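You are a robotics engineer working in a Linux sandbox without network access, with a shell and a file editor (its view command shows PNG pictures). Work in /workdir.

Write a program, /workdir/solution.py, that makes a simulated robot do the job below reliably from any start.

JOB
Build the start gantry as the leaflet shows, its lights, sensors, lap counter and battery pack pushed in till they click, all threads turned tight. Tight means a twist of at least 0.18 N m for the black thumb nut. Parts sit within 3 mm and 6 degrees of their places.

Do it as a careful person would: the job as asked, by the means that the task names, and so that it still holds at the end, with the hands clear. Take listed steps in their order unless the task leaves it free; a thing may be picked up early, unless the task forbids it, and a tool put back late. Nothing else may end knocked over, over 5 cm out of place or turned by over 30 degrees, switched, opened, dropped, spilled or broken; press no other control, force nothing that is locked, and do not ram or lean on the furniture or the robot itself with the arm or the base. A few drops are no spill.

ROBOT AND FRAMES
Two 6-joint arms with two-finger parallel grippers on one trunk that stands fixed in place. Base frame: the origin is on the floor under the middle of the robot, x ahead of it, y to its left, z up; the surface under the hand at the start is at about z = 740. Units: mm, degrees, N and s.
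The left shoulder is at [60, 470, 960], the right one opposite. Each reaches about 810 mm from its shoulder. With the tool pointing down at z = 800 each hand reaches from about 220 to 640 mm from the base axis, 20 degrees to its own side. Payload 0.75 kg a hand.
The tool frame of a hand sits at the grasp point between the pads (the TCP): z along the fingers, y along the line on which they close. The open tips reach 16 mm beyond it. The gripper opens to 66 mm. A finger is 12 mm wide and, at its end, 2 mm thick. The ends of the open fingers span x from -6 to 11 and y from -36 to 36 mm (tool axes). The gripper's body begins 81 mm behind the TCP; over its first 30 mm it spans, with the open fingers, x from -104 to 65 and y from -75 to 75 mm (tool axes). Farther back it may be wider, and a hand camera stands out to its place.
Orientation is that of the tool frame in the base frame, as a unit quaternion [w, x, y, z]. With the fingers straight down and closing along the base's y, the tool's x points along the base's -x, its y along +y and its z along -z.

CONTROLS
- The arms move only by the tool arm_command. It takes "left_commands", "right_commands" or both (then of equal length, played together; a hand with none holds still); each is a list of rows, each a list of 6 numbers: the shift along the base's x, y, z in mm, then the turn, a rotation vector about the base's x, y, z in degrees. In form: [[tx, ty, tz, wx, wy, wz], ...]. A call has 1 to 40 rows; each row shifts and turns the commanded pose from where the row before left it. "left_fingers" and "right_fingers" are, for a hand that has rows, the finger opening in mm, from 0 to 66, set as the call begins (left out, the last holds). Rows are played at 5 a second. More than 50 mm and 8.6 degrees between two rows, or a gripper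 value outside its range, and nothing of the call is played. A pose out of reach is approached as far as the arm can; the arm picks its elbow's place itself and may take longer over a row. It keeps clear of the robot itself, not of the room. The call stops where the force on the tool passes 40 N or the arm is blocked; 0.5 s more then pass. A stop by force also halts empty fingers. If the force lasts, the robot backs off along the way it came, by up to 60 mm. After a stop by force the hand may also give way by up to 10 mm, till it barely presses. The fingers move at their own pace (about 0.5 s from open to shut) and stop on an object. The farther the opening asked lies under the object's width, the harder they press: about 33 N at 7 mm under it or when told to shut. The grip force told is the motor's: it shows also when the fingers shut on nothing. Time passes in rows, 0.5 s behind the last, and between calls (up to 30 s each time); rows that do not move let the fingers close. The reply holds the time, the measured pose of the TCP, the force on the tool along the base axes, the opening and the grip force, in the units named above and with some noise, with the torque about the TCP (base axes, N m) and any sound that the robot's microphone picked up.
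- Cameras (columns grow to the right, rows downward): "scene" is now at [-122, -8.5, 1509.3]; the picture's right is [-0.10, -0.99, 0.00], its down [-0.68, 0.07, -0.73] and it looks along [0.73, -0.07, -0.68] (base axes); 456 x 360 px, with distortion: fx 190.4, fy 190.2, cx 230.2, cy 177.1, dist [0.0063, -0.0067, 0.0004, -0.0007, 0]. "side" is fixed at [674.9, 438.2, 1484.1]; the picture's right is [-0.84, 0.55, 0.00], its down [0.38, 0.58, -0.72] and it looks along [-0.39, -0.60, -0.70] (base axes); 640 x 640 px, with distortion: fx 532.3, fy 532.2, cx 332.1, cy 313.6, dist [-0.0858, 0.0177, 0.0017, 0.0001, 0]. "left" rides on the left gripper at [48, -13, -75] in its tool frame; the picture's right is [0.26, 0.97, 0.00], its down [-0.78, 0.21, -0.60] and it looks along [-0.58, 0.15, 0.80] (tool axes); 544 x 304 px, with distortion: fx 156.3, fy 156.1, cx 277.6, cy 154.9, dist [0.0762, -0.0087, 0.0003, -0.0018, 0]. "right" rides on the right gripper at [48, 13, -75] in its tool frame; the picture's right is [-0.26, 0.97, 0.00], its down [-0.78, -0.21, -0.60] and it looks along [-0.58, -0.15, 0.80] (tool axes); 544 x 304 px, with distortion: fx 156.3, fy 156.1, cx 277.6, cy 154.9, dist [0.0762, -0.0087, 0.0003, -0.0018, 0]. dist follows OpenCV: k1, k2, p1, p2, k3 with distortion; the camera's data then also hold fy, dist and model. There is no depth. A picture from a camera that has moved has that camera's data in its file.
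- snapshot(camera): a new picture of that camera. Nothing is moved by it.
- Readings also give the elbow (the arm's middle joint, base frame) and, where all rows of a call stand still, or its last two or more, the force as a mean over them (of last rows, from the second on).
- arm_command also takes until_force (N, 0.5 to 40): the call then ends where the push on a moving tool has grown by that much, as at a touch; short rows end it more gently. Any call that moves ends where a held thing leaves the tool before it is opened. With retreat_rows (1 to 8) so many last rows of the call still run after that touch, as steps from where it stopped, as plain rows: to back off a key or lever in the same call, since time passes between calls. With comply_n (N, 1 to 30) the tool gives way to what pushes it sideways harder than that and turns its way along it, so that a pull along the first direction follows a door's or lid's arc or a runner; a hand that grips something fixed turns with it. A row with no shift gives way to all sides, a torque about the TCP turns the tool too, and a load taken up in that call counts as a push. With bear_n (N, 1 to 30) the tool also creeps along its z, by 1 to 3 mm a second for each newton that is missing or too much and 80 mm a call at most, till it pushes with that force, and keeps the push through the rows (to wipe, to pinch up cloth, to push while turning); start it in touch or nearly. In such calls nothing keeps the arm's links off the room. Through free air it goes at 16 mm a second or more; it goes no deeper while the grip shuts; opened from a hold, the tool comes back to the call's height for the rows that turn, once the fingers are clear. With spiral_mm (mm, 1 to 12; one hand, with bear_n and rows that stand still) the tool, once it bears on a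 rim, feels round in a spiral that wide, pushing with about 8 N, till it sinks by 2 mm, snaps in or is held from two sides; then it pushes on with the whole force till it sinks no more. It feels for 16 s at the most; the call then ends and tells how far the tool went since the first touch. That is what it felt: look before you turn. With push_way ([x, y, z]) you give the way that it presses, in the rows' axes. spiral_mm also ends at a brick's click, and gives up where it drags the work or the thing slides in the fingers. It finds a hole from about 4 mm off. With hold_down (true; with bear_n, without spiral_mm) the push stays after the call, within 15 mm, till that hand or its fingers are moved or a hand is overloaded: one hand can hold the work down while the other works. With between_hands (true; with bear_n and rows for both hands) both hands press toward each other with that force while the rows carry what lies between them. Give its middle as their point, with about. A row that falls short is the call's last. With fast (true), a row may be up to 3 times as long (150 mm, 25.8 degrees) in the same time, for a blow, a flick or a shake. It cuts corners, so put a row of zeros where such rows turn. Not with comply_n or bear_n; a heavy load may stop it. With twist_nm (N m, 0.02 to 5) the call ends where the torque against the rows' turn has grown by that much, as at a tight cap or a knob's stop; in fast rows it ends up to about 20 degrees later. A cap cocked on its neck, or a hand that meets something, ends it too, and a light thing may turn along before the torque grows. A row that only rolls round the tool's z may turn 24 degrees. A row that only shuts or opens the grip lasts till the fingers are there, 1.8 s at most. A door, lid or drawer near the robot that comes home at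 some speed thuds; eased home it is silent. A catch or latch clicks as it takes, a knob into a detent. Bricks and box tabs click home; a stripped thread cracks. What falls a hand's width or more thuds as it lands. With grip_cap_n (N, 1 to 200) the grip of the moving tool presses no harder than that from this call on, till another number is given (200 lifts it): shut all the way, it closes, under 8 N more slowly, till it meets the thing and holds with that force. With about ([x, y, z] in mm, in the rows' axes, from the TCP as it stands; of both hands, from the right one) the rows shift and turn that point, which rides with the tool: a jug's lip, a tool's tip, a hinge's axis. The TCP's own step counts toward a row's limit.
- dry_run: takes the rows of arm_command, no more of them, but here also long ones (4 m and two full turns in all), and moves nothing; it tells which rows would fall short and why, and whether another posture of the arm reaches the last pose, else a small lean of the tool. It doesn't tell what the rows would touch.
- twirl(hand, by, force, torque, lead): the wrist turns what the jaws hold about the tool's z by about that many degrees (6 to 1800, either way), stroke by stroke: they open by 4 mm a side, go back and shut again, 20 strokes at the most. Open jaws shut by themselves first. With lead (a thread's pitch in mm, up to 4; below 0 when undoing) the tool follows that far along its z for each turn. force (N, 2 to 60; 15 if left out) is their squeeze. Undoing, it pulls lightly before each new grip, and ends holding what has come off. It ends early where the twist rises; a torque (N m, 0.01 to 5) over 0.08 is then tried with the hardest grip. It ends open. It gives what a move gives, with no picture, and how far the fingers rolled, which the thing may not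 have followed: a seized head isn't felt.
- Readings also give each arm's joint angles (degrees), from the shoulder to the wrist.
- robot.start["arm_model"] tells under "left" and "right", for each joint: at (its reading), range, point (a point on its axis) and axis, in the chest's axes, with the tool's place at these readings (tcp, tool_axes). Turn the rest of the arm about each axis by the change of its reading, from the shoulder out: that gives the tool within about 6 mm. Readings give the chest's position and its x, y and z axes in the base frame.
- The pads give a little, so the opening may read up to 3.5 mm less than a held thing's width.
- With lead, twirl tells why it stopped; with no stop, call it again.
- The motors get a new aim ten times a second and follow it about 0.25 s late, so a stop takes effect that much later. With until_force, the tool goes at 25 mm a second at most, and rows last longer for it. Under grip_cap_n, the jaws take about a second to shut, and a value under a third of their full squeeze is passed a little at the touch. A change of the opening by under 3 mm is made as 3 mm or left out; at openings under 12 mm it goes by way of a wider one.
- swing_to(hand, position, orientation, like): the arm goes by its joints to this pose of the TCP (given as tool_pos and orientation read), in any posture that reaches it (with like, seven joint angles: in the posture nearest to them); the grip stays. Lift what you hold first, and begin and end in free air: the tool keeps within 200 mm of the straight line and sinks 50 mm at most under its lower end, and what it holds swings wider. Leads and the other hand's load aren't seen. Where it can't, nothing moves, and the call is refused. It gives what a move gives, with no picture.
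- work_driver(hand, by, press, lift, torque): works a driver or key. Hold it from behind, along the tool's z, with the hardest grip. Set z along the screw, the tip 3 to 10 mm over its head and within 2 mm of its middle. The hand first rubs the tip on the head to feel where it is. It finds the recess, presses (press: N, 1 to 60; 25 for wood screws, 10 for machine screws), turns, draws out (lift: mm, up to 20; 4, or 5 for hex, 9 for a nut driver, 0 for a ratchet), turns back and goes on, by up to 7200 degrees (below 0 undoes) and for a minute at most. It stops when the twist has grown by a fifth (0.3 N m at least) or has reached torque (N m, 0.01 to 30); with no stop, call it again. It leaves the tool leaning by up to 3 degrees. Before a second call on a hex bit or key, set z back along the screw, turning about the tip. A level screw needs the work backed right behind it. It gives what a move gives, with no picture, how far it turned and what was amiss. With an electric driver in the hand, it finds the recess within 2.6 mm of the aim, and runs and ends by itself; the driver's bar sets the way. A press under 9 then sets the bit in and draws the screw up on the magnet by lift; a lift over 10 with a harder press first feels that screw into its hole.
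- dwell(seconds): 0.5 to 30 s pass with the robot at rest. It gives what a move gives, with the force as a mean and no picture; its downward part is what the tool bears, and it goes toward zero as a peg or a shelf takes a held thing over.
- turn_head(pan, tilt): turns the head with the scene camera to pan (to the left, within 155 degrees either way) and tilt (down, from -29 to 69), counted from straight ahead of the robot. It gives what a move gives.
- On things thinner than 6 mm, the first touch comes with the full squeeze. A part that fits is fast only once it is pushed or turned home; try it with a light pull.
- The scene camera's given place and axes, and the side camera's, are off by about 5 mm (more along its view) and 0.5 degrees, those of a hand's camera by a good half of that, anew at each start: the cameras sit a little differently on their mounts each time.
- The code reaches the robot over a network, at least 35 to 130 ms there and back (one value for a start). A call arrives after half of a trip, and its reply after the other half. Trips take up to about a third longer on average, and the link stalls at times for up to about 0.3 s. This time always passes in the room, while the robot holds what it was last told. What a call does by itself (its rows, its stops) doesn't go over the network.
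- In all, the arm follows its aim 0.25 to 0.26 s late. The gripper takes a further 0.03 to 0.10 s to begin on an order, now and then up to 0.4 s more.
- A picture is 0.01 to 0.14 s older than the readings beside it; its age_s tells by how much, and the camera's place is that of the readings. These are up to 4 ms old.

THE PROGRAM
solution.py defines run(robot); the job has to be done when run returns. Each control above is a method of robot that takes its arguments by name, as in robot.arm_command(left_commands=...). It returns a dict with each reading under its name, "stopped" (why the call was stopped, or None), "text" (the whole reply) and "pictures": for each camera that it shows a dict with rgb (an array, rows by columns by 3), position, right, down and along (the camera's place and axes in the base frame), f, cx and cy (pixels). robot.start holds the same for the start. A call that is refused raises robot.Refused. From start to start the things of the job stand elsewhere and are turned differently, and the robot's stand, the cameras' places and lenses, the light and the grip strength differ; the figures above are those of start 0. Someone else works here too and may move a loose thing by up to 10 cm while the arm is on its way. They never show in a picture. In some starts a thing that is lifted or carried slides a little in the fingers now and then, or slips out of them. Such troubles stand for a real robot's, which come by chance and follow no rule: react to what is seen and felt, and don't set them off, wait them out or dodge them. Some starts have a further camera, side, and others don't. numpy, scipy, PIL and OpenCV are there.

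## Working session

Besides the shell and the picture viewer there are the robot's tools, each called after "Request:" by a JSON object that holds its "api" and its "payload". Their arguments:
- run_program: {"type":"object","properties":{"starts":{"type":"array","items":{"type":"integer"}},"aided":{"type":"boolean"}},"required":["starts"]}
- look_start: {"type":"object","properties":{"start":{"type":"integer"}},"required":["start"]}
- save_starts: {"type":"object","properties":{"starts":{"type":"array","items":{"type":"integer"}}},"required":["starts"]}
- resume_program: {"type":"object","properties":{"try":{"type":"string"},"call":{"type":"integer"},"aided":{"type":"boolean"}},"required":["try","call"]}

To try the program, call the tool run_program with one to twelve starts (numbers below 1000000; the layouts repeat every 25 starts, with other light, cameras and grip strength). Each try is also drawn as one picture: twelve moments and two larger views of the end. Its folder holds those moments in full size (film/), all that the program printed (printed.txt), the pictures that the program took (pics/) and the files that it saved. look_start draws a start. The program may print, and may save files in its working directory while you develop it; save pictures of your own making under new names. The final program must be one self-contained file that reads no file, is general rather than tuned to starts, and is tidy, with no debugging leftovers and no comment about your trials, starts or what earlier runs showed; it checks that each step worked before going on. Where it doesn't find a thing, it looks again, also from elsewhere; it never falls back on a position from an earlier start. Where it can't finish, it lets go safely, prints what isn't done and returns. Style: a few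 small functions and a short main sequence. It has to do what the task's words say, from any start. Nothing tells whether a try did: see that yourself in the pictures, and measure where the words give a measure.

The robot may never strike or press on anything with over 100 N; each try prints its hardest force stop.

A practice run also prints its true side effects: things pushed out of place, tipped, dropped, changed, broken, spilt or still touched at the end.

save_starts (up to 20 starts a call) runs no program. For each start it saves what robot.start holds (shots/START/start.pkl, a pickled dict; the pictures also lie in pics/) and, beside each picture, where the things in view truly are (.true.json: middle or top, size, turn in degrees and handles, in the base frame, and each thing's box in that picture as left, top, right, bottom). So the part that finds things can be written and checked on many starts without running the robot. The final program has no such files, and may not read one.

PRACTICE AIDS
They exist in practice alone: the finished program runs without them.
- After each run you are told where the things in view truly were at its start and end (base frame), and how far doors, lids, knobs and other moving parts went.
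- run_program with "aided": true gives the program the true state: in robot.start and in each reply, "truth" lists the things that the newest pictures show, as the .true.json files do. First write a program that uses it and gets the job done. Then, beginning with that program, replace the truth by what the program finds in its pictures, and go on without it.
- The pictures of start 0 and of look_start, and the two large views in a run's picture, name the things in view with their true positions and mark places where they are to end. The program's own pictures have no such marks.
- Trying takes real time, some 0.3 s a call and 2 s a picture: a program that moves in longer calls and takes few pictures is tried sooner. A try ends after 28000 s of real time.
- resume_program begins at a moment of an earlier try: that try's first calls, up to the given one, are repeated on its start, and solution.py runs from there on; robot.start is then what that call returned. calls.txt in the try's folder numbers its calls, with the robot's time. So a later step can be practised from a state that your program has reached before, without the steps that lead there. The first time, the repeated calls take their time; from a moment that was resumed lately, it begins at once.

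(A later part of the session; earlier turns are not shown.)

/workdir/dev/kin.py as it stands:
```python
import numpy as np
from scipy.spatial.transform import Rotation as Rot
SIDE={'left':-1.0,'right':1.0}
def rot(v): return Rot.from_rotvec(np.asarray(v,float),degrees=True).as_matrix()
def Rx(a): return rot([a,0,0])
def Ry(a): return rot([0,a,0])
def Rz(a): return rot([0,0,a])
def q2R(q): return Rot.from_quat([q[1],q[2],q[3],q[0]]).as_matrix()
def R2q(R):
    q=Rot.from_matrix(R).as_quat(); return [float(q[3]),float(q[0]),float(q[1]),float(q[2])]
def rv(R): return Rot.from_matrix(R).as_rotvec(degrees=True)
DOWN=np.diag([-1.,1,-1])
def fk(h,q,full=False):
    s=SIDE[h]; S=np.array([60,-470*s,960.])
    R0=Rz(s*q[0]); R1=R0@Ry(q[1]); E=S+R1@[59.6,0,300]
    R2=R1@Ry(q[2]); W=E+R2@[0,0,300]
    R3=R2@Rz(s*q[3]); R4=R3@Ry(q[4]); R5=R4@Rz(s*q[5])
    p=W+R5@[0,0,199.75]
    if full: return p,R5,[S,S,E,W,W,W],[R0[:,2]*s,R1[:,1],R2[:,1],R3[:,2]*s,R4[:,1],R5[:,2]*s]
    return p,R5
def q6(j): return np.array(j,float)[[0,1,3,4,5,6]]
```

```bash
cd /workdir; ls; ls dev dev/src; wc -l dev/src/*.py dev/*.py; cat dev/build.sh
```

```text
__pycache__
dev
kin0.py
pics
runs
shots
solution.py
start0
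up.py
v
dev:
build.sh
cal.pkl
cal2.pkl
dims.py
dims2.py
e2.py
e3.py
found.pkl
head.py
kin.py
lib.py
src
t1.py
t10.py
t11.py
t12.py
t13.py
t14.py
t15.py
t16.py
t2.py
t3.py
t4.py
t5.py
t6.py
t7.py
t8.py
t9.py
util.py
x0.py
x1.py

dev/src:
a_geom.py
b_shapes.py
c_models.py
d_vision.py
e_arm.py
   71 dev/src/a_geom.py
   97 dev/src/b_shapes.py
   60 dev/src/c_models.py
  235 dev/src/d_vision.py
  145 dev/src/e_arm.py
  112 dev/dims.py
   20 dev/dims2.py
   33 dev/e2.py
   24 dev/e3.py
   22 dev/head.py
   21 dev/kin.py
   15 dev/lib.py
   42 dev/t1.py
   19 dev/t10.py
   24 dev/t11.py
   13 dev/t12.py
   58 dev/t13.py
   18 dev/t14.py
   10 dev/t15.py
    9 dev/t16.py
   43 dev/t2.py
   23 dev/t3.py
   24 dev/t4.py
   20 dev/t5.py
    8 dev/t6.py
   12 dev/t7.py
    7 dev/t8.py
   62 dev/t9.py
   32 dev/util.py
   67 dev/x0.py
   26 dev/x1.py
 1372 total
#!/bin/bash
# build.sh [experiment files...]
cd /workdir/dev; cat src/[a-h]_*.py "$@" > ../solution.py; python -m py_compile ../solution.py
```

```bash
cd /workdir/dev; cat src/a_geom.py src/b_shapes.py src/c_models.py
```

```text
import cv2
import numpy as np
from scipy.optimize import least_squares
from scipy.spatial import ConvexHull
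from scipy.spatial.transform import Rotation

# ---------------------------------------------------------------- geometry
# A pose is a 4x4 matrix, or a stack of them; lengths are in mm and angles in degrees.

X, Y, Z = np.eye(3)


def unit(v):
    return np.asarray(v, float) / (np.linalg.norm(v, axis=-1, keepdims=True) + 1e-12)


def rot(vector):
    return Rotation.from_rotvec(np.array(vector, float), degrees=True).as_matrix()


def rotvec(R):
    return Rotation.from_matrix(np.array(R[..., :3, :3])).as_rotvec(degrees=True)


def angle(a, b):
    return float(np.degrees(np.arccos(np.clip(unit(a) @ unit(b), -1, 1))))


def wrap(a, period=360.0):
    return (a + period / 2) % period - period / 2


def heading(v):
    return float(np.degrees(np.arctan2(v[1], v[0])))


def level(azimuth):
    return rot(azimuth * Z) @ X


def align(a, b):
    """The shortest turn that takes direction a to direction b."""
    return rot(unit(np.cross(a, b)) * angle(a, b))


def pose(p=(0, 0, 0), R=np.eye(3)):
    T = np.zeros(np.broadcast_shapes(np.shape(p)[:-1], np.shape(R)[:-2]) + (4, 4))
    T[..., :3, :3], T[..., :3, 3], T[..., 3, 3] = R, p, 1
    return T


def inv(T):
    return np.linalg.inv(T)


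def apply(T, points):
    return np.asarray(points) @ T[..., :3, :3].swapaxes(-1, -2) + (T[:, None, :3, 3] if T.ndim > 2 else T[:3, 3])


def shifted(T, shift):
    return pose(T[..., :3, 3] + shift, T[..., :3, :3])


def nudged(T, step):
    """T shifted by step[:3] and turned by step[3:] about its own origin, in the outer axes."""
    return pose(T[..., :3, 3] + step[..., :3], rot(step[..., 3:]) @ T[..., :3, :3])


def difference(A, B):
    """The step that nudges B onto A."""
    return np.concatenate([A[..., :3, 3] - B[..., :3, 3], rotvec(A[..., :3, :3] @ B[..., :3, :3].swapaxes(-1, -2))], -1)


# ---------------------------------------------------------------- shapes
# Every thing is a list of convex solids of one colour each.

# name: typical red, green and blue; hue and its tolerance; the ranges of saturation and of brightness
COLOURS = dict(table=((118, 148, 118), 120, 40, (0.11, 0.42), (45, 400)),
               mirror=((105, 125, 105), 0, 200, (-1, 2), (-99, 400)),
               plate=((82, 82, 82), 0, 200, (-1, 0.17), (50, 135)),
               white=((215, 213, 195), 20, 200, (-1, 0.17), (140, 400)),
               steel=((165, 160, 145), 30, 50, (-1, 0.33), (75, 400)),
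               black=((32, 32, 32), 0, 200, (-1, 0.45), (-99, 72)),
               pit=((35, 32, 28), 0, 200, (-1, 2), (-99, 85)),
               hand=((25, 25, 22), 0, 200, (-1, 2), (-99, 50)),
               red=((165, 42, 33), 2, 12, (0.45, 2), (35, 400)),
               orange=((205, 100, 30), 22, 10, (0.69, 2), (50, 400)),
               wood=((160, 112, 62), 30, 12, (0.35, 0.7), (40, 400)),
               yellow=((200, 165, 35), 48, 10, (0.5, 2), (50, 400)),
               green=((38, 135, 58), 133, 25, (0.46, 2), (30, 400)),
               blue=((42, 80, 150), 218, 22, (0.35, 2), (35, 400)),
               purple=((85, 42, 115), 275, 30, (0.28, 2), (25, 400)))
CODE = {name: i for i, name in enumerate(COLOURS)}
PALETTE = np.array([entry[0] for entry in COLOURS.values()], float)


class Solid:
    """A convex body. With `face` it is a print on a surface that looks that way."""

    def __init__(self, points, colour, face=None, traced=True):
        points = np.asarray(points, float)
        if face is not None:
            points = np.vstack([points, points - 0.02 * np.asarray(face)])
        hull = ConvexHull(points)
        planes = hull.equations
        self.points, self.colour, self.flat = points[hull.vertices], CODE[colour], face is not None
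        self.planes = planes[np.unique(planes.round(4) + 0.0, axis=0, return_index=True)[1]]
        self.middle = (points.min(0) + points.max(0)) / 2
        self.radius = np.linalg.norm(points - self.middle, axis=1).max()
        self.facets = np.concatenate([points[hull.simplices], planes[:, None, :3]], 1)
        self.edges = []
        for i, neighbours in enumerate(hull.neighbors if traced else []):
            for k, j in enumerate(neighbours):
                n, m = planes[i, :3], planes[j, :3]
                if i < j and n @ m < 0.9999 and (face is None or max(n @ face, m @ face) > 0.99):
                    ends = points[np.delete(hull.simplices[i], k)]
                    self.edges.append(np.vstack([ends, n, m] if face is None else [ends, face, face]))

    def height(self, points):
        """About how far points lie outside the solid."""
        return (points @ self.planes[:, :3].T + self.planes[:, 3]).max(-1)

    def entry(self, origin, rays):
        """How far each unit ray goes till it enters the solid."""
        slope = rays @ self.planes[:, :3].T
        t = -(self.planes[:, :3] @ origin + self.planes[:, 3]) / np.where(slope == 0, 1e-12, slope)
        first, last = np.where(slope < 0, t, 0).max(1), np.where(slope >= 0, t, np.inf).min(1)
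        return np.where((first <= last) & (last > 0), first, np.inf)


class Shape:
    def __init__(self, *solids, dots=500):
        self.solids = solids
        self.edges = np.array([e for s in solids for e in s.edges]).reshape(-1, 4, 3)
        self.owner = np.array([i for i, s in enumerate(solids) for _ in s.edges], int)
        self.points = np.vstack([s.points for s in solids])
        self.middle = (self.points.min(0) + self.points.max(0)) / 2
        self.radius = np.linalg.norm(self.points - self.middle, axis=1).max()
        self.scatter(dots)

    def scatter(self, count):
        """Spread dots evenly over the outer surface, each with its normal and colour."""
        a, b, c, normals = np.vstack([s.facets for s in self.solids]).transpose(1, 0, 2)
        owners = np.array([i for i, s in enumerate(self.solids) for _ in s.facets])
        areas = np.linalg.norm(np.cross(b - a, c - a), axis=1) / 2
        self.dot_area, k = areas.sum() / count, np.arange(count) + 0.5
        i = np.searchsorted(np.cumsum(areas), k * self.dot_area)
        u, v = np.sqrt((np.cumsum(areas)[i] - k * self.dot_area) / areas[i])[:, None], (k * 0.618034 % 1)[:, None]
        dots = a[i] + u * ((b - a)[i] + v * (c - b)[i])
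        lifted = dots + np.multiply.outer([0.05, 0.1, 0.15, 0.2], normals[i]) - 0.01 * normals[i]
        bare = np.all([(s.height(lifted) > 0).all(0) | (owners[i] == j) for j, s in enumerate(self.solids)], 0)
        self.dots, self.normals = dots[bare], normals[i][bare]
        self.colours = np.array([s.colour for s in self.solids])[owners[i][bare]]


def box(xs, ys, zs, colour, **options):
    return Solid([(x, y, z) for x in np.atleast_1d(xs) for y in np.atleast_1d(ys) for z in np.atleast_1d(zs)],
                 colour, **options)


def lathe(profile, colour, x=0.0, y=0.0, **options):
    turns = np.radians(np.arange(7.5, 360, 15))
    return Solid([(x + 1.005 * r * np.cos(a), y + 1.005 * r * np.sin(a), z) for r, z in profile for a in turns],
                 colour, **options)


def span(middle, width):
    return middle - width / 2, middle + width / 2


# ---------------------------------------------------------------- the things
# A thing's frame lies at the middle of its foot, with the axes that it has in the finished gantry.

TABLE, PLATE = 740.0, 5.1


def base_shape():
    solids = [box(span(0, 110), span(0, 350), (0, PLATE), 'plate'),
              box((9.9, 39.9), span(0, 240), PLATE + 0.05, 'black', face=Z),
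              box(span(-32.8, 22.7), span(137.3, 53), (PLATE, 16), 'black'),
              box(span(-32.9, 26.1), span(-148.5, 35.1), (PLATE, 21), 'black')]
    solids += [box(span(14.9 + 10 * i, 10), span(115 - 10 * j, 10), PLATE + 0.1, 'white', face=Z)
               for i in range(3) for j in range(24) if (i + j) % 2 == 0]
    solids += [box((-54, 2.5), span(y, 3.1), PLATE + 0.05, 'white', face=Z) for y in (-108.3, 0, 108.3)]
    for y in (-150.1, 150.1):
        solids += [box(span(24, 32.8), span(y, 32.8), (PLATE, 26), 'red'),
                   box(span(24, 23), span(y, 23), 26.05, 'pit', face=Z)]
    return Shape(*solids, dots=2500)


def post_shape():
    grooves = [Solid(box(11.05, span(0, 3.5), (25, 78), 'pit', face=X).points @ rot(a * Z).T, 'pit', face=level(a))
               for a in (0, 90, 180, 270)]
    return Shape(box(span(0, 22), span(0, 22), (0, 82), 'mirror'), box(span(0, 22), span(0, 22), 82.05, 'steel', face=Z),
                 lathe([(3, 82), (3, 106)], 'steel'), *grooves, dots=900)


def beam_shape():
    rings = [(80, 'blue', 12.5, 6.5), (37, 'red', 9, 3.3), (0, 'yellow', 9, 3.3), (-37, 'green', 9, 3.3),
             (-80, 'blue', 12.5, 6.5)]
    return Shape(box(span(0, 32), span(0, 332), (0, 16), 'white'),
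                 *[lathe([(outer, 16.05)], colour, y=y, face=Z) for y, colour, outer, _ in rings],
                 *[lathe([(inner, 16.1)], 'pit', y=y, face=Z) for y, _, _, inner in rings],
                 *[lathe([(3.3, 16.1)], 'pit', y=y, face=Z) for y in (-150, 150)], dots=1500)


def light_shape(colour):
    dome = [(11, 22)] + [(11 * np.cos(a), 34 + 10 * np.sin(a)) for a in np.radians([0, 20, 40, 60, 78])]
    return Shape(lathe([(1.2, 0), (3, 3), (3, 14)], 'steel'), lathe([(12, 14), (12, 22)], 'black'), lathe(dome, colour))


def finger_shape(side):
    tip = [(-0.2, 0, 16.1), (-0.2, 1.2, 16.1), (10.1, 0, 16), (10.1, 1.2, 16), (21.1, 4.4, -36), (21.1, 21.2, -36),
           (-23.9, 6, -55), (-23.9, 20, -55)]
    root = [(x, y, z) for x, z in [(21.1, -36), (25, -45), (30, -50), (32.5, -56), (30, -62), (-8, -62), (-8, -55)]
            for y in (7, 24)]
    return Shape(Solid(np.multiply(tip, [1, side, 1]), 'hand'), Solid(np.multiply(root, [1, side, 1]), 'hand', traced=False))


BASE, POST, BEAM = base_shape(), post_shape(), beam_shape()
LIGHTS = {colour: light_shape(colour) for colour in ('red', 'yellow', 'green')}
NUT = Shape(lathe([(13, 0), (13, 14.5)], 'black'))
SENSOR = Shape(lathe([(4.5, 0), (6, 1.5), (6, 20)], 'black'), lathe([(10, 20), (10, 34), (8.8, 36.8), (6, 38)], 'blue'))
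COUNTER = Shape(box(span(0, 8), span(0, 36), (0, 12), 'black'), box(span(0, 18), span(0, 54), (12, 46), 'orange'),
                box(-9.05, span(0, 44), (18, 41), 'pit', face=-X))
BATTERY = Shape(box(span(0, 17.5), span(0, 26), (0, 48), 'purple'), box(-8.8, span(0, 22), (18, 45), 'yellow', face=-X))
HOLDER = Shape(box((-135, -45), (-345, -205), (0, 24), 'wood'), box((-45, 15), (-345, -205), (0, 4), 'wood'))
FINGERS = {side: finger_shape(side) for side in (-1, 1)}
```

```bash
cd /workdir/dev; cat src/d_vision.py src/e_arm.py
```

```text
# ---------------------------------------------------------------- pictures and fitting

GAMMA = 1.35


class View:
    """A picture with its lens and the pose of its camera."""

    def __init__(self, picture, camera=None):
        self.rgb = np.asarray(picture['rgb'], np.float32)
        self.focal = np.array([picture['f'], picture.get('fy', picture['f'])])
        self.centre = np.array([picture['cx'], picture['cy']])
        self.lens = np.array(picture.get('dist', np.zeros(5)), float)
        axes = np.column_stack([picture['right'], picture['down'], picture['along']])
        self.given = pose(picture['position'], Rotation.from_matrix(axes).as_matrix())
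        self.camera = self.given if camera is None else camera
        self.size = np.array(self.rgb.shape[1::-1])

    def pixels(self, points):
        """Pixels of points given in the camera's frame."""
        depth = np.maximum(points[..., 2], 1e-3)
        x, y = points[..., 0] / depth, points[..., 1] / depth
        k1, k2, p1, p2, k3 = self.lens
        r2 = np.minimum(x * x + y * y, 5.0)
        gain = 1 + r2 * (k1 + r2 * (k2 + r2 * k3))
        bent = [x * gain + 2 * p1 * x * y + p2 * (r2 + 2 * np.minimum(x * x, 5)),
                y * gain + 2 * p2 * x * y + p1 * (r2 + 2 * np.minimum(y * y, 5))]
        return np.where(points[..., 2:] > 1, np.stack(bent, -1) * self.focal + self.centre, -1e4)

    def project(self, points):
        return self.pixels(apply(inv(self.camera), points))

    def rays(self, pixels):
        """Unit rays through pixels, in the camera's frame."""
        goal = (np.asarray(pixels, float) - self.centre) / self.focal
        flat = goal.copy()
        for _ in range(8):
            ahead = np.concatenate([flat, np.ones_like(flat[..., :1])], -1)
            flat += 0.85 * (goal - (self.pixels(10 * ahead) - self.centre) / self.focal)
        return unit(np.concatenate([flat, np.ones_like(flat[..., :1])], -1))

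    def on_plane(self, pixels, z):
        rays = self.rays(pixels) @ self.camera[:3, :3].T
        return self.camera[:3, 3] + rays * (z - self.camera[2, 3]) / np.minimum(rays[..., 2:], -1e-3)

    def inside(self, pixels, margin=2):
        return ((pixels >= margin) & (pixels <= self.size - 1 - margin)).all(-1)

    def sample(self, pixels, image=None):
        grid = pixels.astype(np.float32)
        return cv2.remap(self.rgb if image is None else image, grid[..., 0], grid[..., 1], cv2.INTER_CUBIC,
                         borderMode=cv2.BORDER_REPLICATE)

    def balance(self, table):
        """Take out the colour cast, so that the points `table` have the table's colour, and class the pixels."""
        pixels = self.project(table)
        seen = self.sample(pixels[self.inside(pixels)][None])[0]
        seen = seen[(seen[:, 1] > 1.04 * np.maximum(seen[:, 0], seen[:, 2])) & (seen[:, 1] > 60)]
        if len(seen) > 10:
            self.rgb *= (PALETTE[CODE['table']] / np.median(seen, 0)).astype(np.float32)
        hue, saturation, brightness = cv2.split(cv2.cvtColor(cv2.GaussianBlur(self.rgb, (0, 0), 0.6), cv2.COLOR_RGB2HSV))

        def within(values, low, high, softness):
            return np.clip(np.minimum(values - low, high - values) / softness + 0.5, 0, 1)

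        self.likeness = np.array([np.maximum(within(wrap(hue - middle), -width, width, 6), saturation < 0.06)
                                  * within(saturation, *rich, 0.08) * within(brightness, *bright, 24)
                                  for _, middle, width, rich, bright in COLOURS.values()], np.float32)
        self.explain([])

    def explain(self, things):
        """Rate each pixel for each colour from -1 to 1; with 0 where known things hide it or account for it."""
        self.evidence = 2 * self.likeness - 1
        self.evidence[CODE['mirror']] = np.minimum(self.evidence[CODE['table']], 0) / 3
        for shape, T in things:
            masks = {}
            for solid in shape.solids:
                pixels = self.pixels(apply(T, solid.points))
                if (pixels > -1e4).all():
                    mask = masks.setdefault(solid.colour, np.zeros(self.rgb.shape[:2], np.uint8))
                    cv2.fillConvexPoly(mask, cv2.convexHull(pixels.round().astype(np.int32)), 1)
            for colour, mask in masks.items():
                mask = cv2.dilate(mask, np.ones((3, 3), np.uint8)) > 0
                alike = np.linalg.norm(PALETTE - PALETTE[colour], axis=1) < 100
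                for c in np.flatnonzero(alike):
                    self.evidence[c, mask] = np.minimum(self.evidence[c, mask], 0)
                if colour == CODE['hand']:
                    self.evidence[:, mask] = 0

    def blobs(self, colour, least=6):
        """The middles and sizes of the unexplained patches of a colour."""
        _, _, stats, middles = cv2.connectedComponentsWithStats(np.uint8(self.evidence[CODE[colour]] > 0))
        large = stats[1:, cv2.CC_STAT_AREA] >= least
        return middles[1:][large], stats[1:, cv2.CC_STAT_AREA][large]


def match(shape, poses, views):
    """For each pose: the evidence for the shape's colours where it would appear, and how much of it was seen."""
    score, seen = np.zeros((2, len(poses)))
    for view in views:
        T = (inv(view.camera) @ poses).astype(np.float32)
        points = apply(T, shape.dots.astype(np.float32))
        facing = -np.einsum('nmk,nmk->nm', shape.normals.astype(np.float32) @ T[:, :3, :3].swapaxes(1, 2), points)
        n, m = np.nonzero(facing > 0)
        points = points[n, m]
        pixels = view.pixels(points)
        areas = shape.dot_area * view.focal[0] ** 2 * facing[n, m] / np.linalg.norm(points, axis=1) ** 3
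        u, v = np.clip(pixels + 0.5, 0, view.size - 1).astype(int).T
        values = view.evidence[shape.colours[m], v, u] * view.inside(pixels, 0)
        score += np.bincount(n, areas * values, len(poses))
        seen += np.bincount(n, areas * np.abs(values), len(poses))
    return score, seen


def climb(shape, poses, views, spread, rounds=9, brood=24):
    """Improve each pose by random steps about the shape's middle, of shrinking size. Returns the best first."""
    centre, rng = pose(shape.middle), np.random.default_rng(0)
    poses = poses @ centre
    for size in np.geomspace(1, 0.15, rounds):
        steps = rng.normal(size=(len(poses), brood, 6)) * size * np.asarray(spread)
        steps[:, 0] = 0
        trials = nudged(np.repeat(poses, brood, 0), steps.reshape(-1, 6))
        scores = match(shape, trials @ inv(centre), views)[0].reshape(-1, brood)
        poses = trials.reshape(-1, brood, 4, 4)[np.arange(len(poses)), scores.argmax(1)]
    return poses[np.argsort(-scores.max(1))] @ inv(centre)


def cast(things, rays):
    """For camera rays and (shape, pose in the camera's frame) pairs: depth, thing, solid and colour hit first."""
    depth = np.full(len(rays), np.inf)
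    hit = np.tile([-1, -1, CODE['table']], (len(rays), 1))
    for i, (shape, T) in enumerate(things):
        origin, local = inv(T)[:3, 3], rays @ T[:3, :3]

        def passing(body, among):
            offset = body.middle - origin
            return among[offset @ offset - (local[among] @ offset) ** 2 < body.radius ** 2]

        near = passing(shape, np.arange(len(rays)))
        for j, solid in enumerate(shape.solids if len(near) else []):
            index = passing(solid, near)
            t = solid.entry(origin, local[index])
            nearer = t < depth[index]
            depth[index[nearer]], hit[index[nearer]] = t[nearer], (i, j, solid.colour)
    return depth, hit[:, 0], hit[:, 1], hit[:, 2]


def outline(view, things, which, spacing):
    """Visible points on the colour edges of things[which]: model points, pixels, normals and colour steps."""
    shape, T = things[which]
    a, b, n, m = shape.edges.transpose(1, 0, 2)
    sight = inv(T)[:3, 3] - a
    front, other = (n * sight).sum(1) > 0, (m * sight).sum(1) > 0
    sharp = ((n * m).sum(1) < 0.6) | (n == m).all(1)
    shown = (front != other) | (front & sharp)
    a, b, owner = a[shown], b[shown], shape.owner[shown]
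    ends = apply(T, a), apply(T, b)
    length = np.linalg.norm(unit(ends[0]) - unit(ends[1]), axis=1) * view.focal[0]
    marks = np.arange(spacing / 2, length.sum(), spacing)
    i = np.searchsorted(np.cumsum(length), marks)
    points = b[i] + (a - b)[i] * ((np.cumsum(length)[i] - marks) / length[i])[:, None]
    seen = apply(T, points)
    pixels = view.pixels(seen)
    normals = unit(view.pixels(apply(T, points + 0.05 * unit(b - a)[i])) - pixels) @ [[0, 1], [-1, 0]]
    good = view.inside(pixels, 3)
    points, seen, pixels, normals, owner = points[good], seen[good], pixels[good], normals[good], owner[i][good]
    sides = [cast(things, view.rays(pixels + s * normals)) for s in (-1.0, 1.0)]
    own = [(thing == which) & (solid == owner) for _, thing, solid, _ in sides]
    hidden = [~o & (s[0] < np.linalg.norm(seen, axis=1) - 3) & ((s[1] != which) | (s[3] == CODE['hand']))
              for o, s in zip(own, sides)]
    steps = PALETTE[sides[1][3]] - PALETTE[sides[0][3]]
    good = (own[0] != own[1]) & ~hidden[0] & ~hidden[1] & (np.linalg.norm(steps, axis=1) > 40)
    return points[good], pixels[good], normals[good], steps[good]


def find_edges(view, pixels, normals, steps, reach):
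    """Along each normal, the three places most like the expected colour step, and how like it they are."""
    s = np.arange(-reach - 1.0, reach + 1.01, 0.5)
    lines = pixels[:, None] + s[:, None] * normals[:, None]
    aside = 0.7 * normals[:, None, ::-1] * [1, -1]
    profile = (view.sample(lines - aside) + view.sample(lines) + view.sample(lines + aside)) / 3
    mean = np.maximum(profile.mean(1, keepdims=True), 25)
    profile = mean * (np.maximum(profile, 0) / mean) ** GAMMA / GAMMA
    change = profile[:, 2:] - profile[:, :-2]
    rise = (change * unit(steps)[:, None]).sum(2)
    likeness = np.clip(rise / (np.linalg.norm(change, axis=2) + 1), 0, 1) ** 3
    strength = np.minimum(rise / (0.2 * np.linalg.norm(steps, axis=1, keepdims=True)), 1 + rise / 300) * likeness
    before, here, after = rise[:, :-2], rise[:, 1:-1], rise[:, 2:]
    strength = np.where((here >= before) & (here > after) & (here > 5), strength[:, 1:-1], 0)
    places = s[2:-2] + 0.25 * (before - after) / np.minimum(before - 2 * here + after, -1e-6)
    best = np.argsort(-strength, axis=1)[:, :3]
    return np.take_along_axis(places, best, 1), np.take_along_axis(strength, best, 1)


def fit_edges(views, arrange, fitted, spread, reaches=(6, 3, 2), spacing=2.5, noise=0.7):
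    """Find the parameters x (prior: 0 +- spread) for which the things' edges lie on the pictures' edges.

    arrange(x) gives, for each view, (shape, pose in the camera's frame) pairs; `fitted` says which are traced.
    Returns x, its covariance, and for each traced thing the number of edge points and the share that agree.
    """
    spread = np.asarray(spread, float)
    x, information = np.zeros(len(spread)), np.diag(spread ** -2.0)
    counts = np.zeros((len(fitted), 2))
    for reach in reaches:
        scenes, data = arrange(x), []
        for v, view in enumerate(views):
            for k, which in enumerate(fitted):
                points, pixels, normals, steps = outline(view, scenes[v], which, spacing)
                if len(points):
                    data.append((v, k, points, pixels, normals, *find_edges(view, pixels, normals, steps, reach)))
        if not data:
            break

        def offsets(x):
            scenes = arrange(x)
            return np.concatenate([((views[v].pixels(apply(scenes[v][fitted[k]][1], points)) - pixels) * normals).sum(1)
                                   for v, k, points, pixels, normals, *_ in data])

        places, strengths = (np.vstack([d[i] for d in data]) for i in (5, 6))
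        start, origin = x.copy(), offsets(x)
        J = np.column_stack([(offsets(x + 0.01 * s * e) - origin) / (0.01 * s) for s, e in zip(spread, np.eye(len(x)))])
        for width in np.r_[np.geomspace(reach, 0.7, 8), 0.7, 0.7]:
            misses = places - (origin + J @ (x - start))[:, None]
            weights = strengths / (1 + (misses / width) ** 2) ** 2
            best = np.arange(len(misses)), weights.argmax(1)
            miss, weight = misses[best], weights[best] / noise ** 2
            information = J.T @ (J * weight[:, None]) + np.diag(spread ** -2.0)
            x = x + np.linalg.solve(information, J.T @ (weight * miss) - x / spread ** 2)
        agree = (np.abs(miss) < 0.9) & (strengths[best] > 0.25)
        owner = np.concatenate([np.full(len(d[2]), d[1]) for d in data])
        counts = np.array([[(owner == k).sum(), agree[owner == k].sum() / max((owner == k).sum(), 1)]
                           for k in range(len(fitted))])
    return x, np.linalg.inv(information), counts


# ---------------------------------------------------------------- kinematics
# These functions take and give stacks of joint angles and poses.

SIDES = dict(left=-1.0, right=1.0)
UPPER_ARM, FOREARM, HAND_LENGTH = np.array([59.6, 0, 300]), 300.0, 199.75
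LOWEST, HIGHEST = np.array([[-150, -95, 22, -166, 16, -166], [150, 64, 168, 166, 119, 166]])


def shoulder(side):
    return np.array([60, -470 * side, 960])


def chain(side, q):
    """The tool's poses, and a point on and the direction of each joint's axis."""
    frames, axes = [np.eye(3)], []
    for angles, axis in zip(np.atleast_2d(q).T, (side * Z, Y, Y, side * Z, Y, side * Z)):
        frames.append(frames[-1] @ rot(np.outer(angles, axis)))
        axes.append(frames[-1] @ axis)
    elbow = shoulder(side) + frames[2] @ UPPER_ARM
    wrist, root = elbow + FOREARM * frames[3] @ Z, shoulder(side) + 0 * elbow
    tool = pose(wrist + HAND_LENGTH * frames[6] @ Z, frames[6])
    return tool, np.stack([root, root, elbow, wrist, wrist, wrist], 1), np.stack(axes, 1)


def unchain(side, T):
    """Joint angles for the tool's poses; NaN where they are out of reach."""
    x, y, z = (T[:, :3, 3] - HAND_LENGTH * T[:, :3, 2] - shoulder(side)).T
    upper, crook = np.linalg.norm(UPPER_ARM), np.arctan2(UPPER_ARM[0], UPPER_ARM[2])
    cosine = (x * x + y * y + z * z - upper ** 2 - FOREARM ** 2) / (2 * upper * FOREARM)
    bend = np.arccos(np.clip(cosine, -1, 1))
    lift = np.arctan2(np.hypot(x, y), z) - np.arctan2(FOREARM * np.sin(bend), upper + FOREARM * np.cos(bend))
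    waist = np.arctan2(y, x)
    M = (rot(np.outer(np.degrees(waist), Z)) @ rot(np.outer(np.degrees(lift + bend), Y))).transpose(0, 2, 1) @ T[:, :3, :3]
    q = np.column_stack([side * waist, lift - crook, bend + crook, side * np.arctan2(M[:, 1, 2], M[:, 0, 2]),
                         np.arccos(np.clip(M[:, 2, 2], -1, 1)), side * np.arctan2(M[:, 2, 1], -M[:, 2, 0])])
    return np.where(cosine[:, None] < 1, np.degrees(q), np.nan)


def jacobian(side, q, point):
    """The shift of a point that rides with the tool, and the tool's turn, for a degree of each joint."""
    _, origins, axes = chain(side, q)
    return np.vstack([np.radians(np.cross(axes[0], point - origins[0])).T, axes[0].T])


def gravity(side, q):
    """The moment of the arm's own weight on each joint, in N m."""
    tool, origins, axes = chain(side, q)
    links = [((origins[:, 0] + origins[:, 2]) / 2, 2), ((origins[:, 2] + origins[:, 3]) / 2, 3),
             (tool[:, :3] @ [-10, 0, -130, 1], 6)]
    return sum((axes * np.cross(middle[:, None] - origins, -0.0078 * Z)).sum(2) * (np.arange(6) < borne_by)
               for middle, borne_by in links)


# ---------------------------------------------------------------- the arms

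MOUNTS = dict(left=pose([48.2, -12.7, -74.6], rot([-31.13, -23.98, 72.42])),
              right=pose([48.2, 12.7, -74.6], rot([-25.67, -33.36, 100.78])))
PLAY = np.array([0.14, 0.82, 0.5, 0.12, 0.26, 0.12])  # how far a command leads before the joint's friction yields
DROOP = np.array([0, 0.15, 0.16, 0.4, 0.5, 0])        # degrees that a joint sinks under its command for each N m


class Flaws:
    """How an arm differs from its readings: joint zeros, sag, the place of its foot and its camera's seat."""

    SPREAD = np.r_[0.7, 0.7, 0.7, 3, 3, 3, 0.01, 0.1, 0.15, 0.7, 0.7, 0.7, 7, 7, 4, 2, 2, 4, 0.3, 0.3, 0.3]

    def __init__(self, name, values=np.zeros(21)):
        self.side, self.values = SIDES[name], values
        self.zeros, self.sag, self.foot = values[:6], values[6:12], values[12:15]
        self.mount = MOUNTS[name] @ pose(values[15:18], rot(values[18:]))

    def tools(self, q):
        return pose(self.foot) @ chain(self.side, q + self.zeros + self.sag * gravity(self.side, q))[0]

    def joints(self, tools):
        q = unchain(self.side, pose(-self.foot) @ tools.reshape(-1, 4, 4)) - self.zeros
        return q - self.sag * gravity(self.side, np.nan_to_num(q))


class Arm:
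    def __init__(self, robot, name):
        self.robot, self.name, self.side = robot, name, SIDES[name]
        self.flaws, self.sightings = Flaws(name), []
        self.read(robot.start)
        self.aim, self.lead = None, np.tile([[-1.0], [1.0]], 6) * PLAY

    def read(self, reply):
        """Take in a reply; the tool's pose refines the coarsely rounded joint angles."""
        q = np.delete(np.array(reply[self.name + '_joint angles'], float), 2)
        turn = Rotation.from_quat(np.roll(reply[self.name + '_orientation'], -1)).as_matrix()
        told, weights = pose(reply[self.name + '_tool_pos'], turn), np.repeat([0.4, 0.7], 3)
        J = jacobian(self.side, q, told[:3, 3]) * weights[:, None]
        self.q = q + np.linalg.solve(J.T @ J + np.eye(6), J.T @ (weights * difference(told, chain(self.side, q)[0][0])))
        self.width, self.force = reply[self.name + '_grip_width'], np.array(reply[self.name + '_force'])
        self.stopped = reply.get('stopped')
        return reply

    @property
    def tool(self):
        return self.flaws.tools(self.q[None])[0]

    def command(self, rows, fingers=None, **options):
        if fingers is not None:
            options[self.name + '_fingers'] = float(fingers)
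        return self.read(self.robot.arm_command(**{self.name + '_commands': np.asarray(rows).tolist()}, **options))

    def eased(self, q):
        """The commands under which the joints hang at q without straining against their friction."""
        return q - DROOP * gravity(self.side, q) + self.lead.mean(0)

    def anchor(self):
        """Make the commanded pose known again, as is needed at the start and after a touch."""
        self.aim = chain(self.side, self.eased(self.q))[0][0]
        turn = np.roll(Rotation.from_matrix(self.aim[:3, :3]).as_quat(), 1)
        self.read(self.robot.swing_to(hand=self.name, position=self.aim[:3, 3].tolist(), orientation=turn.tolist()))

    def play(self, commands, **options):
        """Send joint commands as rows."""
        for batch in np.array_split(commands, (len(commands) + 39) // 40):
            aims = [self.aim, *chain(self.side, batch)[0]]
            self.command([difference(b, a) for a, b in zip(aims, aims[1:])], **options)
            self.aim = None if self.stopped else aims[-1]
            if self.stopped:
                return False
        return True

    def follow(self, path, rest=1, **options):
        """Move through joint angles, each joint's command leading by its play. False if the arm was stopped."""
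        if self.aim is None:
            self.anchor()
        path = np.vstack([path] + [path[-1]] * rest)
        steps = np.diff(np.vstack([self.q, path]), axis=0)
        way = np.where(np.abs(steps) > 0.02, np.sign(steps), 0)
        way[len(path) - rest:] = way[len(path) - rest - 1]
        return self.play(self.eased(path) + way * (self.lead[1] - self.lead[0]) / 2, **options)

    def between(self, start, goal, pace=1.0):
        """Joint angles from start to goal in steps that fit into rows, slowing down at the end."""
        tools = chain(self.side, np.linspace(start, goal, 21))[0]
        steps = difference(tools[1:], tools[:-1]).reshape(-1, 2, 3)
        count = int(20 * (np.linalg.norm(steps, axis=2) / [32, 6]).max() / pace) + 1
        shares = np.r_[np.arange(1, count), count - 0.3, count] / count
        return start + np.outer(shares, goal - start)
```

```bash
cd /workdir/dev; cat x0.py x1.py lib.py util.py
```

```text
import pickle,time
np.set_printoptions(precision=2,suppress=True,linewidth=170)
GRID=np.array([(x,y,0) for x in np.arange(-230,80,12) for y in np.arange(-550,420,12)],float)
ROUGH=Shape(*[s for s in BASE.solids if not(s.flat and s.middle[0]>5 and abs(s.middle[1])<125)],box((9.8,39.8),span(0,240),PLATE+0.05,'mirror',face=Z),dots=1500)
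DOWN=np.diag([-1.,1,-1])
LOG=[]
def fit_flaws(name,S):
    q=np.array([s[0] for s in S]);C=np.array([s[1] for s in S]);W=np.array([s[2] for s in S])
    def f(x):
        F=Flaws(name,x*Flaws.SPREAD)
        return np.r_[(W@difference(F.tools(q)@F.mount,C)[...,None]).ravel(),x]
    r=least_squares(f,np.zeros(21),loss='soft_l1',f_scale=2);return Flaws(name,r.x*Flaws.SPREAD),np.sqrt(np.mean(r.fun**2))
def fingers(M,w): return [(FINGERS[s],inv(M)@pose([0,s*(w+1)/2,0])) for s in(-1,1)]
def snap(a,B,tag=''):
    a.read(a.robot.dwell(seconds=0.5))
    pic=a.robot.snapshot(camera=a.name)['pictures'][a.name]
    LOG.append(dict(kind='snap',cam=a.name,tag=tag,pic=pic,q=a.q,width=a.width,flaws=a.flaws.values))
    v=View(pic,a.tool@a.flaws.mount);v.balance(apply(B,GRID));v.occ=fingers(a.flaws.mount,a.width);v.explain(v.occ)
    return v
def sight(a,v,B):
    rng=np.random.default_rng(0)
    if len(a.sightings)<3:
        cams=np.array([F.tools(a.q[None])[0]@F.mount for F in [Flaws(a.name,a.flaws.values+rng.normal(size=21)*Flaws.SPREAD*(0.5 if a.sightings else 1)) for _ in range(150)]])
        P=v.camera@inv(cams)@B
        P=P[np.argsort(-match(ROUGH,P,[v])[0])[:5]]
        C=B@inv(climb(ROUGH,P,[v],[8,8,8,2,2,3],rounds=12,brood=20)[0])@v.camera
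    else: C=v.camera
    x,cov,n=fit_edges([v],lambda x:[[(BASE,inv(nudged(C,x))@B)]+v.occ],[0],[8,8,8,4,4,4],reaches=(6,4,2,2),spacing=3)
    C=nudged(C,x);d=difference(inv(C)@B,inv(v.camera)@B)
    if n[0,0]>120 and n[0,1]>0.65:
        a.sightings.append((a.q,C,np.linalg.cholesky(np.linalg.inv(cov+np.diag([.15,.15,.15,.04,.04,.04])**2)).T))
        a.flaws,chi=fit_flaws(a.name,a.sightings);LOG[-1]['sight']=(C,cov)
        print(a.name,'sight',n[0],difference(C@inv(a.flaws.mount),v.camera@inv(a.flaws.mount)),'chi %.2f'%chi,a.q.round())
    else: print(a.name,'bad sight',n[0])
def go(a,T,pace=1.0,**k):
    q=a.flaws.joints(T)[0]
    if not((q>LOWEST)&(q<HIGHEST)).all(): print('unreachable',T[:3,3],q);return False
    ok=a.follow(a.between(a.q,q,pace),**k)
    if not ok: print('stopped',a.stopped)
    return ok
def line(a,T,step=15,**k):
    T0=a.tool;d=difference(T,T0);n=int(max(np.linalg.norm(d[:3])/step,np.linalg.norm(d[3:])/4))+1
    q=a.flaws.joints(nudged(T0,np.outer(np.arange(1,n+1)/n,d)))
    if not((q>LOWEST-3)&(q<HIGHEST+3)).all(): print('unreachable line',T[:3,3],q[-1]);return False
    ok=a.follow(q,**k)
    if not ok: print('stopped',a.stopped)
    return ok
def aimed(p,az,lean,roll=0):
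    return pose(p,rot(az*Z)@rot(-lean*Y)@DOWN@rot(roll*Z))
def park(a): go(a,aimed([300,-330*a.side,980],0,0))
def calibrate(a,B):
    s=a.side;b=B[:3,3]
    for off,az,lean,roll in [((-60,60,150),30,15,0),((-40,110,140),-10,25,-35),((-70,20,130),75,20,50),((-90,40,150),0,55,0),((-20,90,135),40,5,-60),((-50,70,135),60,30,170)]:
        p=b+np.multiply(off,[1,-s,1])
        for k in range(8):
            T=aimed(p,s*az,lean,s*roll);q=a.flaws.joints(T)[0]
            if ((q>LOWEST)&(q<HIGHEST)).all() and q[2]>30: break
            p=p+15*unit((shoulder(s)-p)*[1,1,0])
        if go(a,T): sight(a,snap(a,B,'cal'),B)
def begin(robot):
    T=robot.start['truth'];get=lambda n:[np.array(t['centre']) for t in T if t['name']==n]
    B=pose([*get('start line base')[0][:2],740]);A={h:Arm(robot,h) for h in SIDES}
    for a in A.values(): park(a)
    for a in A.values(): calibrate(a,B);go(a,shifted(aimed(a.tool[:3,3],a.side*40,20),30*Z));park(a)
    return A,B,get
def save(): pickle.dump(LOG,open('log.pkl','wb'))
def run(robot):
    A,B,get=begin(robot);l,r=A['left'],A['right'];rng=np.random.default_rng(1)
    # look at the other hand
    for yaw in(0,90):
        go(l,aimed([330,90,900],-yaw,0))
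        go(r,aimed([330,-130,960],90,70));l.read(robot.dwell(seconds=0.5));snap(r,B,'hand');LOG[-1]['other']=l.tool
    park(r);park(l)
    # low views of parts
    for n in('black thumb nut','gantry post'):
        c=sorted(get(n),key=lambda c:-c[0])[0];az=heading(c-shoulder(-1))
        for daz,lean in((-35,40),(35,40),(0,0)):
            p=np.r_[c[:2],c[2]+(45 if n[0]=='b' else 60)]-level(az+daz)*(30 if lean else 0)
            T=aimed(p,az+daz,lean)
            if go(l,shifted(T,(930-p[2])*Z)): line(l,T);snap(l,B,n);line(l,shifted(T,(930-p[2])*Z))
    park(l)
    # fine positioning
    for T0 in(aimed(B[:3,3]+[0,-120,150],30,0),aimed(B[:3,3]+[-30,0,190],0,75)):
      go(r,T0)
      for i in range(12):
        goal=r.flaws.joints(nudged(T0,rng.normal(size=6)*[3,3,3,.5,.5,.5]))[0]
        for it in range(3):
            q0=r.q;miss=goal-q0;way=np.where(np.abs(miss)>0.06,np.sign(miss),0);rest=2+i%3
            tgt=np.where(way!=0,goal,q0);e=r.eased(tgt[None])[0]
            r.play(np.array([e+way*PLAY]*rest+[e]))
            LOG.append(dict(kind='fine',q0=q0,goal=goal,way=way,rest=rest,q=r.q,it=it,e=e))
    save()
import glob as _g
for _f in sorted(_g.glob('/workdir/dev/src/[a-f]_*.py')): exec(compile(open(_f).read(),_f,'exec'))
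import pickle
from util import load,snaps,mont,ortho,q6
import kin
np.set_printoptions(precision=2,suppress=True,linewidth=170)
def draw(view,things,fitted,k=3,boxx=None,spacing=1.5):
    im=cv2.resize(np.clip(view.rgb,0,255).astype(np.uint8),None,fx=k,fy=k,interpolation=cv2.INTER_CUBIC)
    for w in fitted:
        _,px,_,_=outline(view,things,w,spacing)
        for u,v in (px+0.5)*k-0.5: cv2.circle(im,(int(round(u*8)),int(round(v*8))),6,(255,0,255),-1,cv2.LINE_AA,3)
    if boxx is not None:
        x0,y0,x1,y1=[int(max(0,b)*k) for b in boxx]; im=im[y0:y1,x0:x1]
    return im
def toolpose(r,h): return pose(r[h+'_tool_pos'],kin.q2R(r[h+'_orientation']))
import pickle,cv2,numpy as np
def load(run): return pickle.load(open(f'/workdir/runs/{run}/log.pkl','rb'))
def snaps(L,tag=None): return [e for e in L if e['kind']=='snap' and (tag is None or e['tag']==tag)]
def mont(ims,cols,path,k=1,labels=None):
    ims=[cv2.resize(np.ascontiguousarray(i),None,fx=k,fy=k,interpolation=cv2.INTER_CUBIC) for i in ims]
    H=max(i.shape[0] for i in ims);W=max(i.shape[1] for i in ims)
    rows=(len(ims)+cols-1)//cols
    M=np.zeros((rows*H,cols*W,3),np.uint8)
    for n,i in enumerate(ims):
        y,x=n//cols*H,n%cols*W
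        M[y:y+i.shape[0],x:x+i.shape[1]]=i
        cv2.putText(M,str(labels[n] if labels else n),(x+3,y+14),0,0.5,(255,0,255),1)
    cv2.imwrite(path,M[:,:,::-1])
from kin import *
np.set_printoptions(precision=2,suppress=True,linewidth=170)
def camRt(p): return np.array([p['right'],p['down'],p['along']]).T, np.array(p['position'])
def K(p): return np.array([[p['f'],0,p['cx']],[0,p.get('fy',p['f']),p['cy']],[0,0,1]])
def proj(p,X,Rt=None):
    R,t=Rt or camRt(p)
    c=(np.asarray(X,float)-t)@R
    x=c[...,0]/c[...,2];y=c[...,1]/c[...,2];r2=x*x+y*y
    k1,k2,p1,p2,k3=p['dist']
    g=1+k1*r2+k2*r2*r2+k3*r2**3
    u=x*g+2*p1*x*y+p2*(r2+2*x*x);v=y*g+p1*(r2+2*y*y)+2*p2*x*y
    o=np.stack([u*p['f']+p['cx'],v*p.get('fy',p['f'])+p['cy']],-1)
    o[(c[...,2]<=1)|(r2>6)]=-1e4
    return o
def ortho(p,x0,x1,y0,y1,z,res=0.5,Rt=None):
    xs=np.arange(x1,x0,-res);ys=np.arange(y1,y0,-res)
    X=np.stack(list(np.meshgrid(xs,ys,indexing='ij'))+[np.full((len(xs),len(ys)),z)],-1)
    m=proj(p,X,Rt).astype(np.float32)
    return cv2.remap(p['rgb'],m[...,0],m[...,1],cv2.INTER_CUBIC)
```

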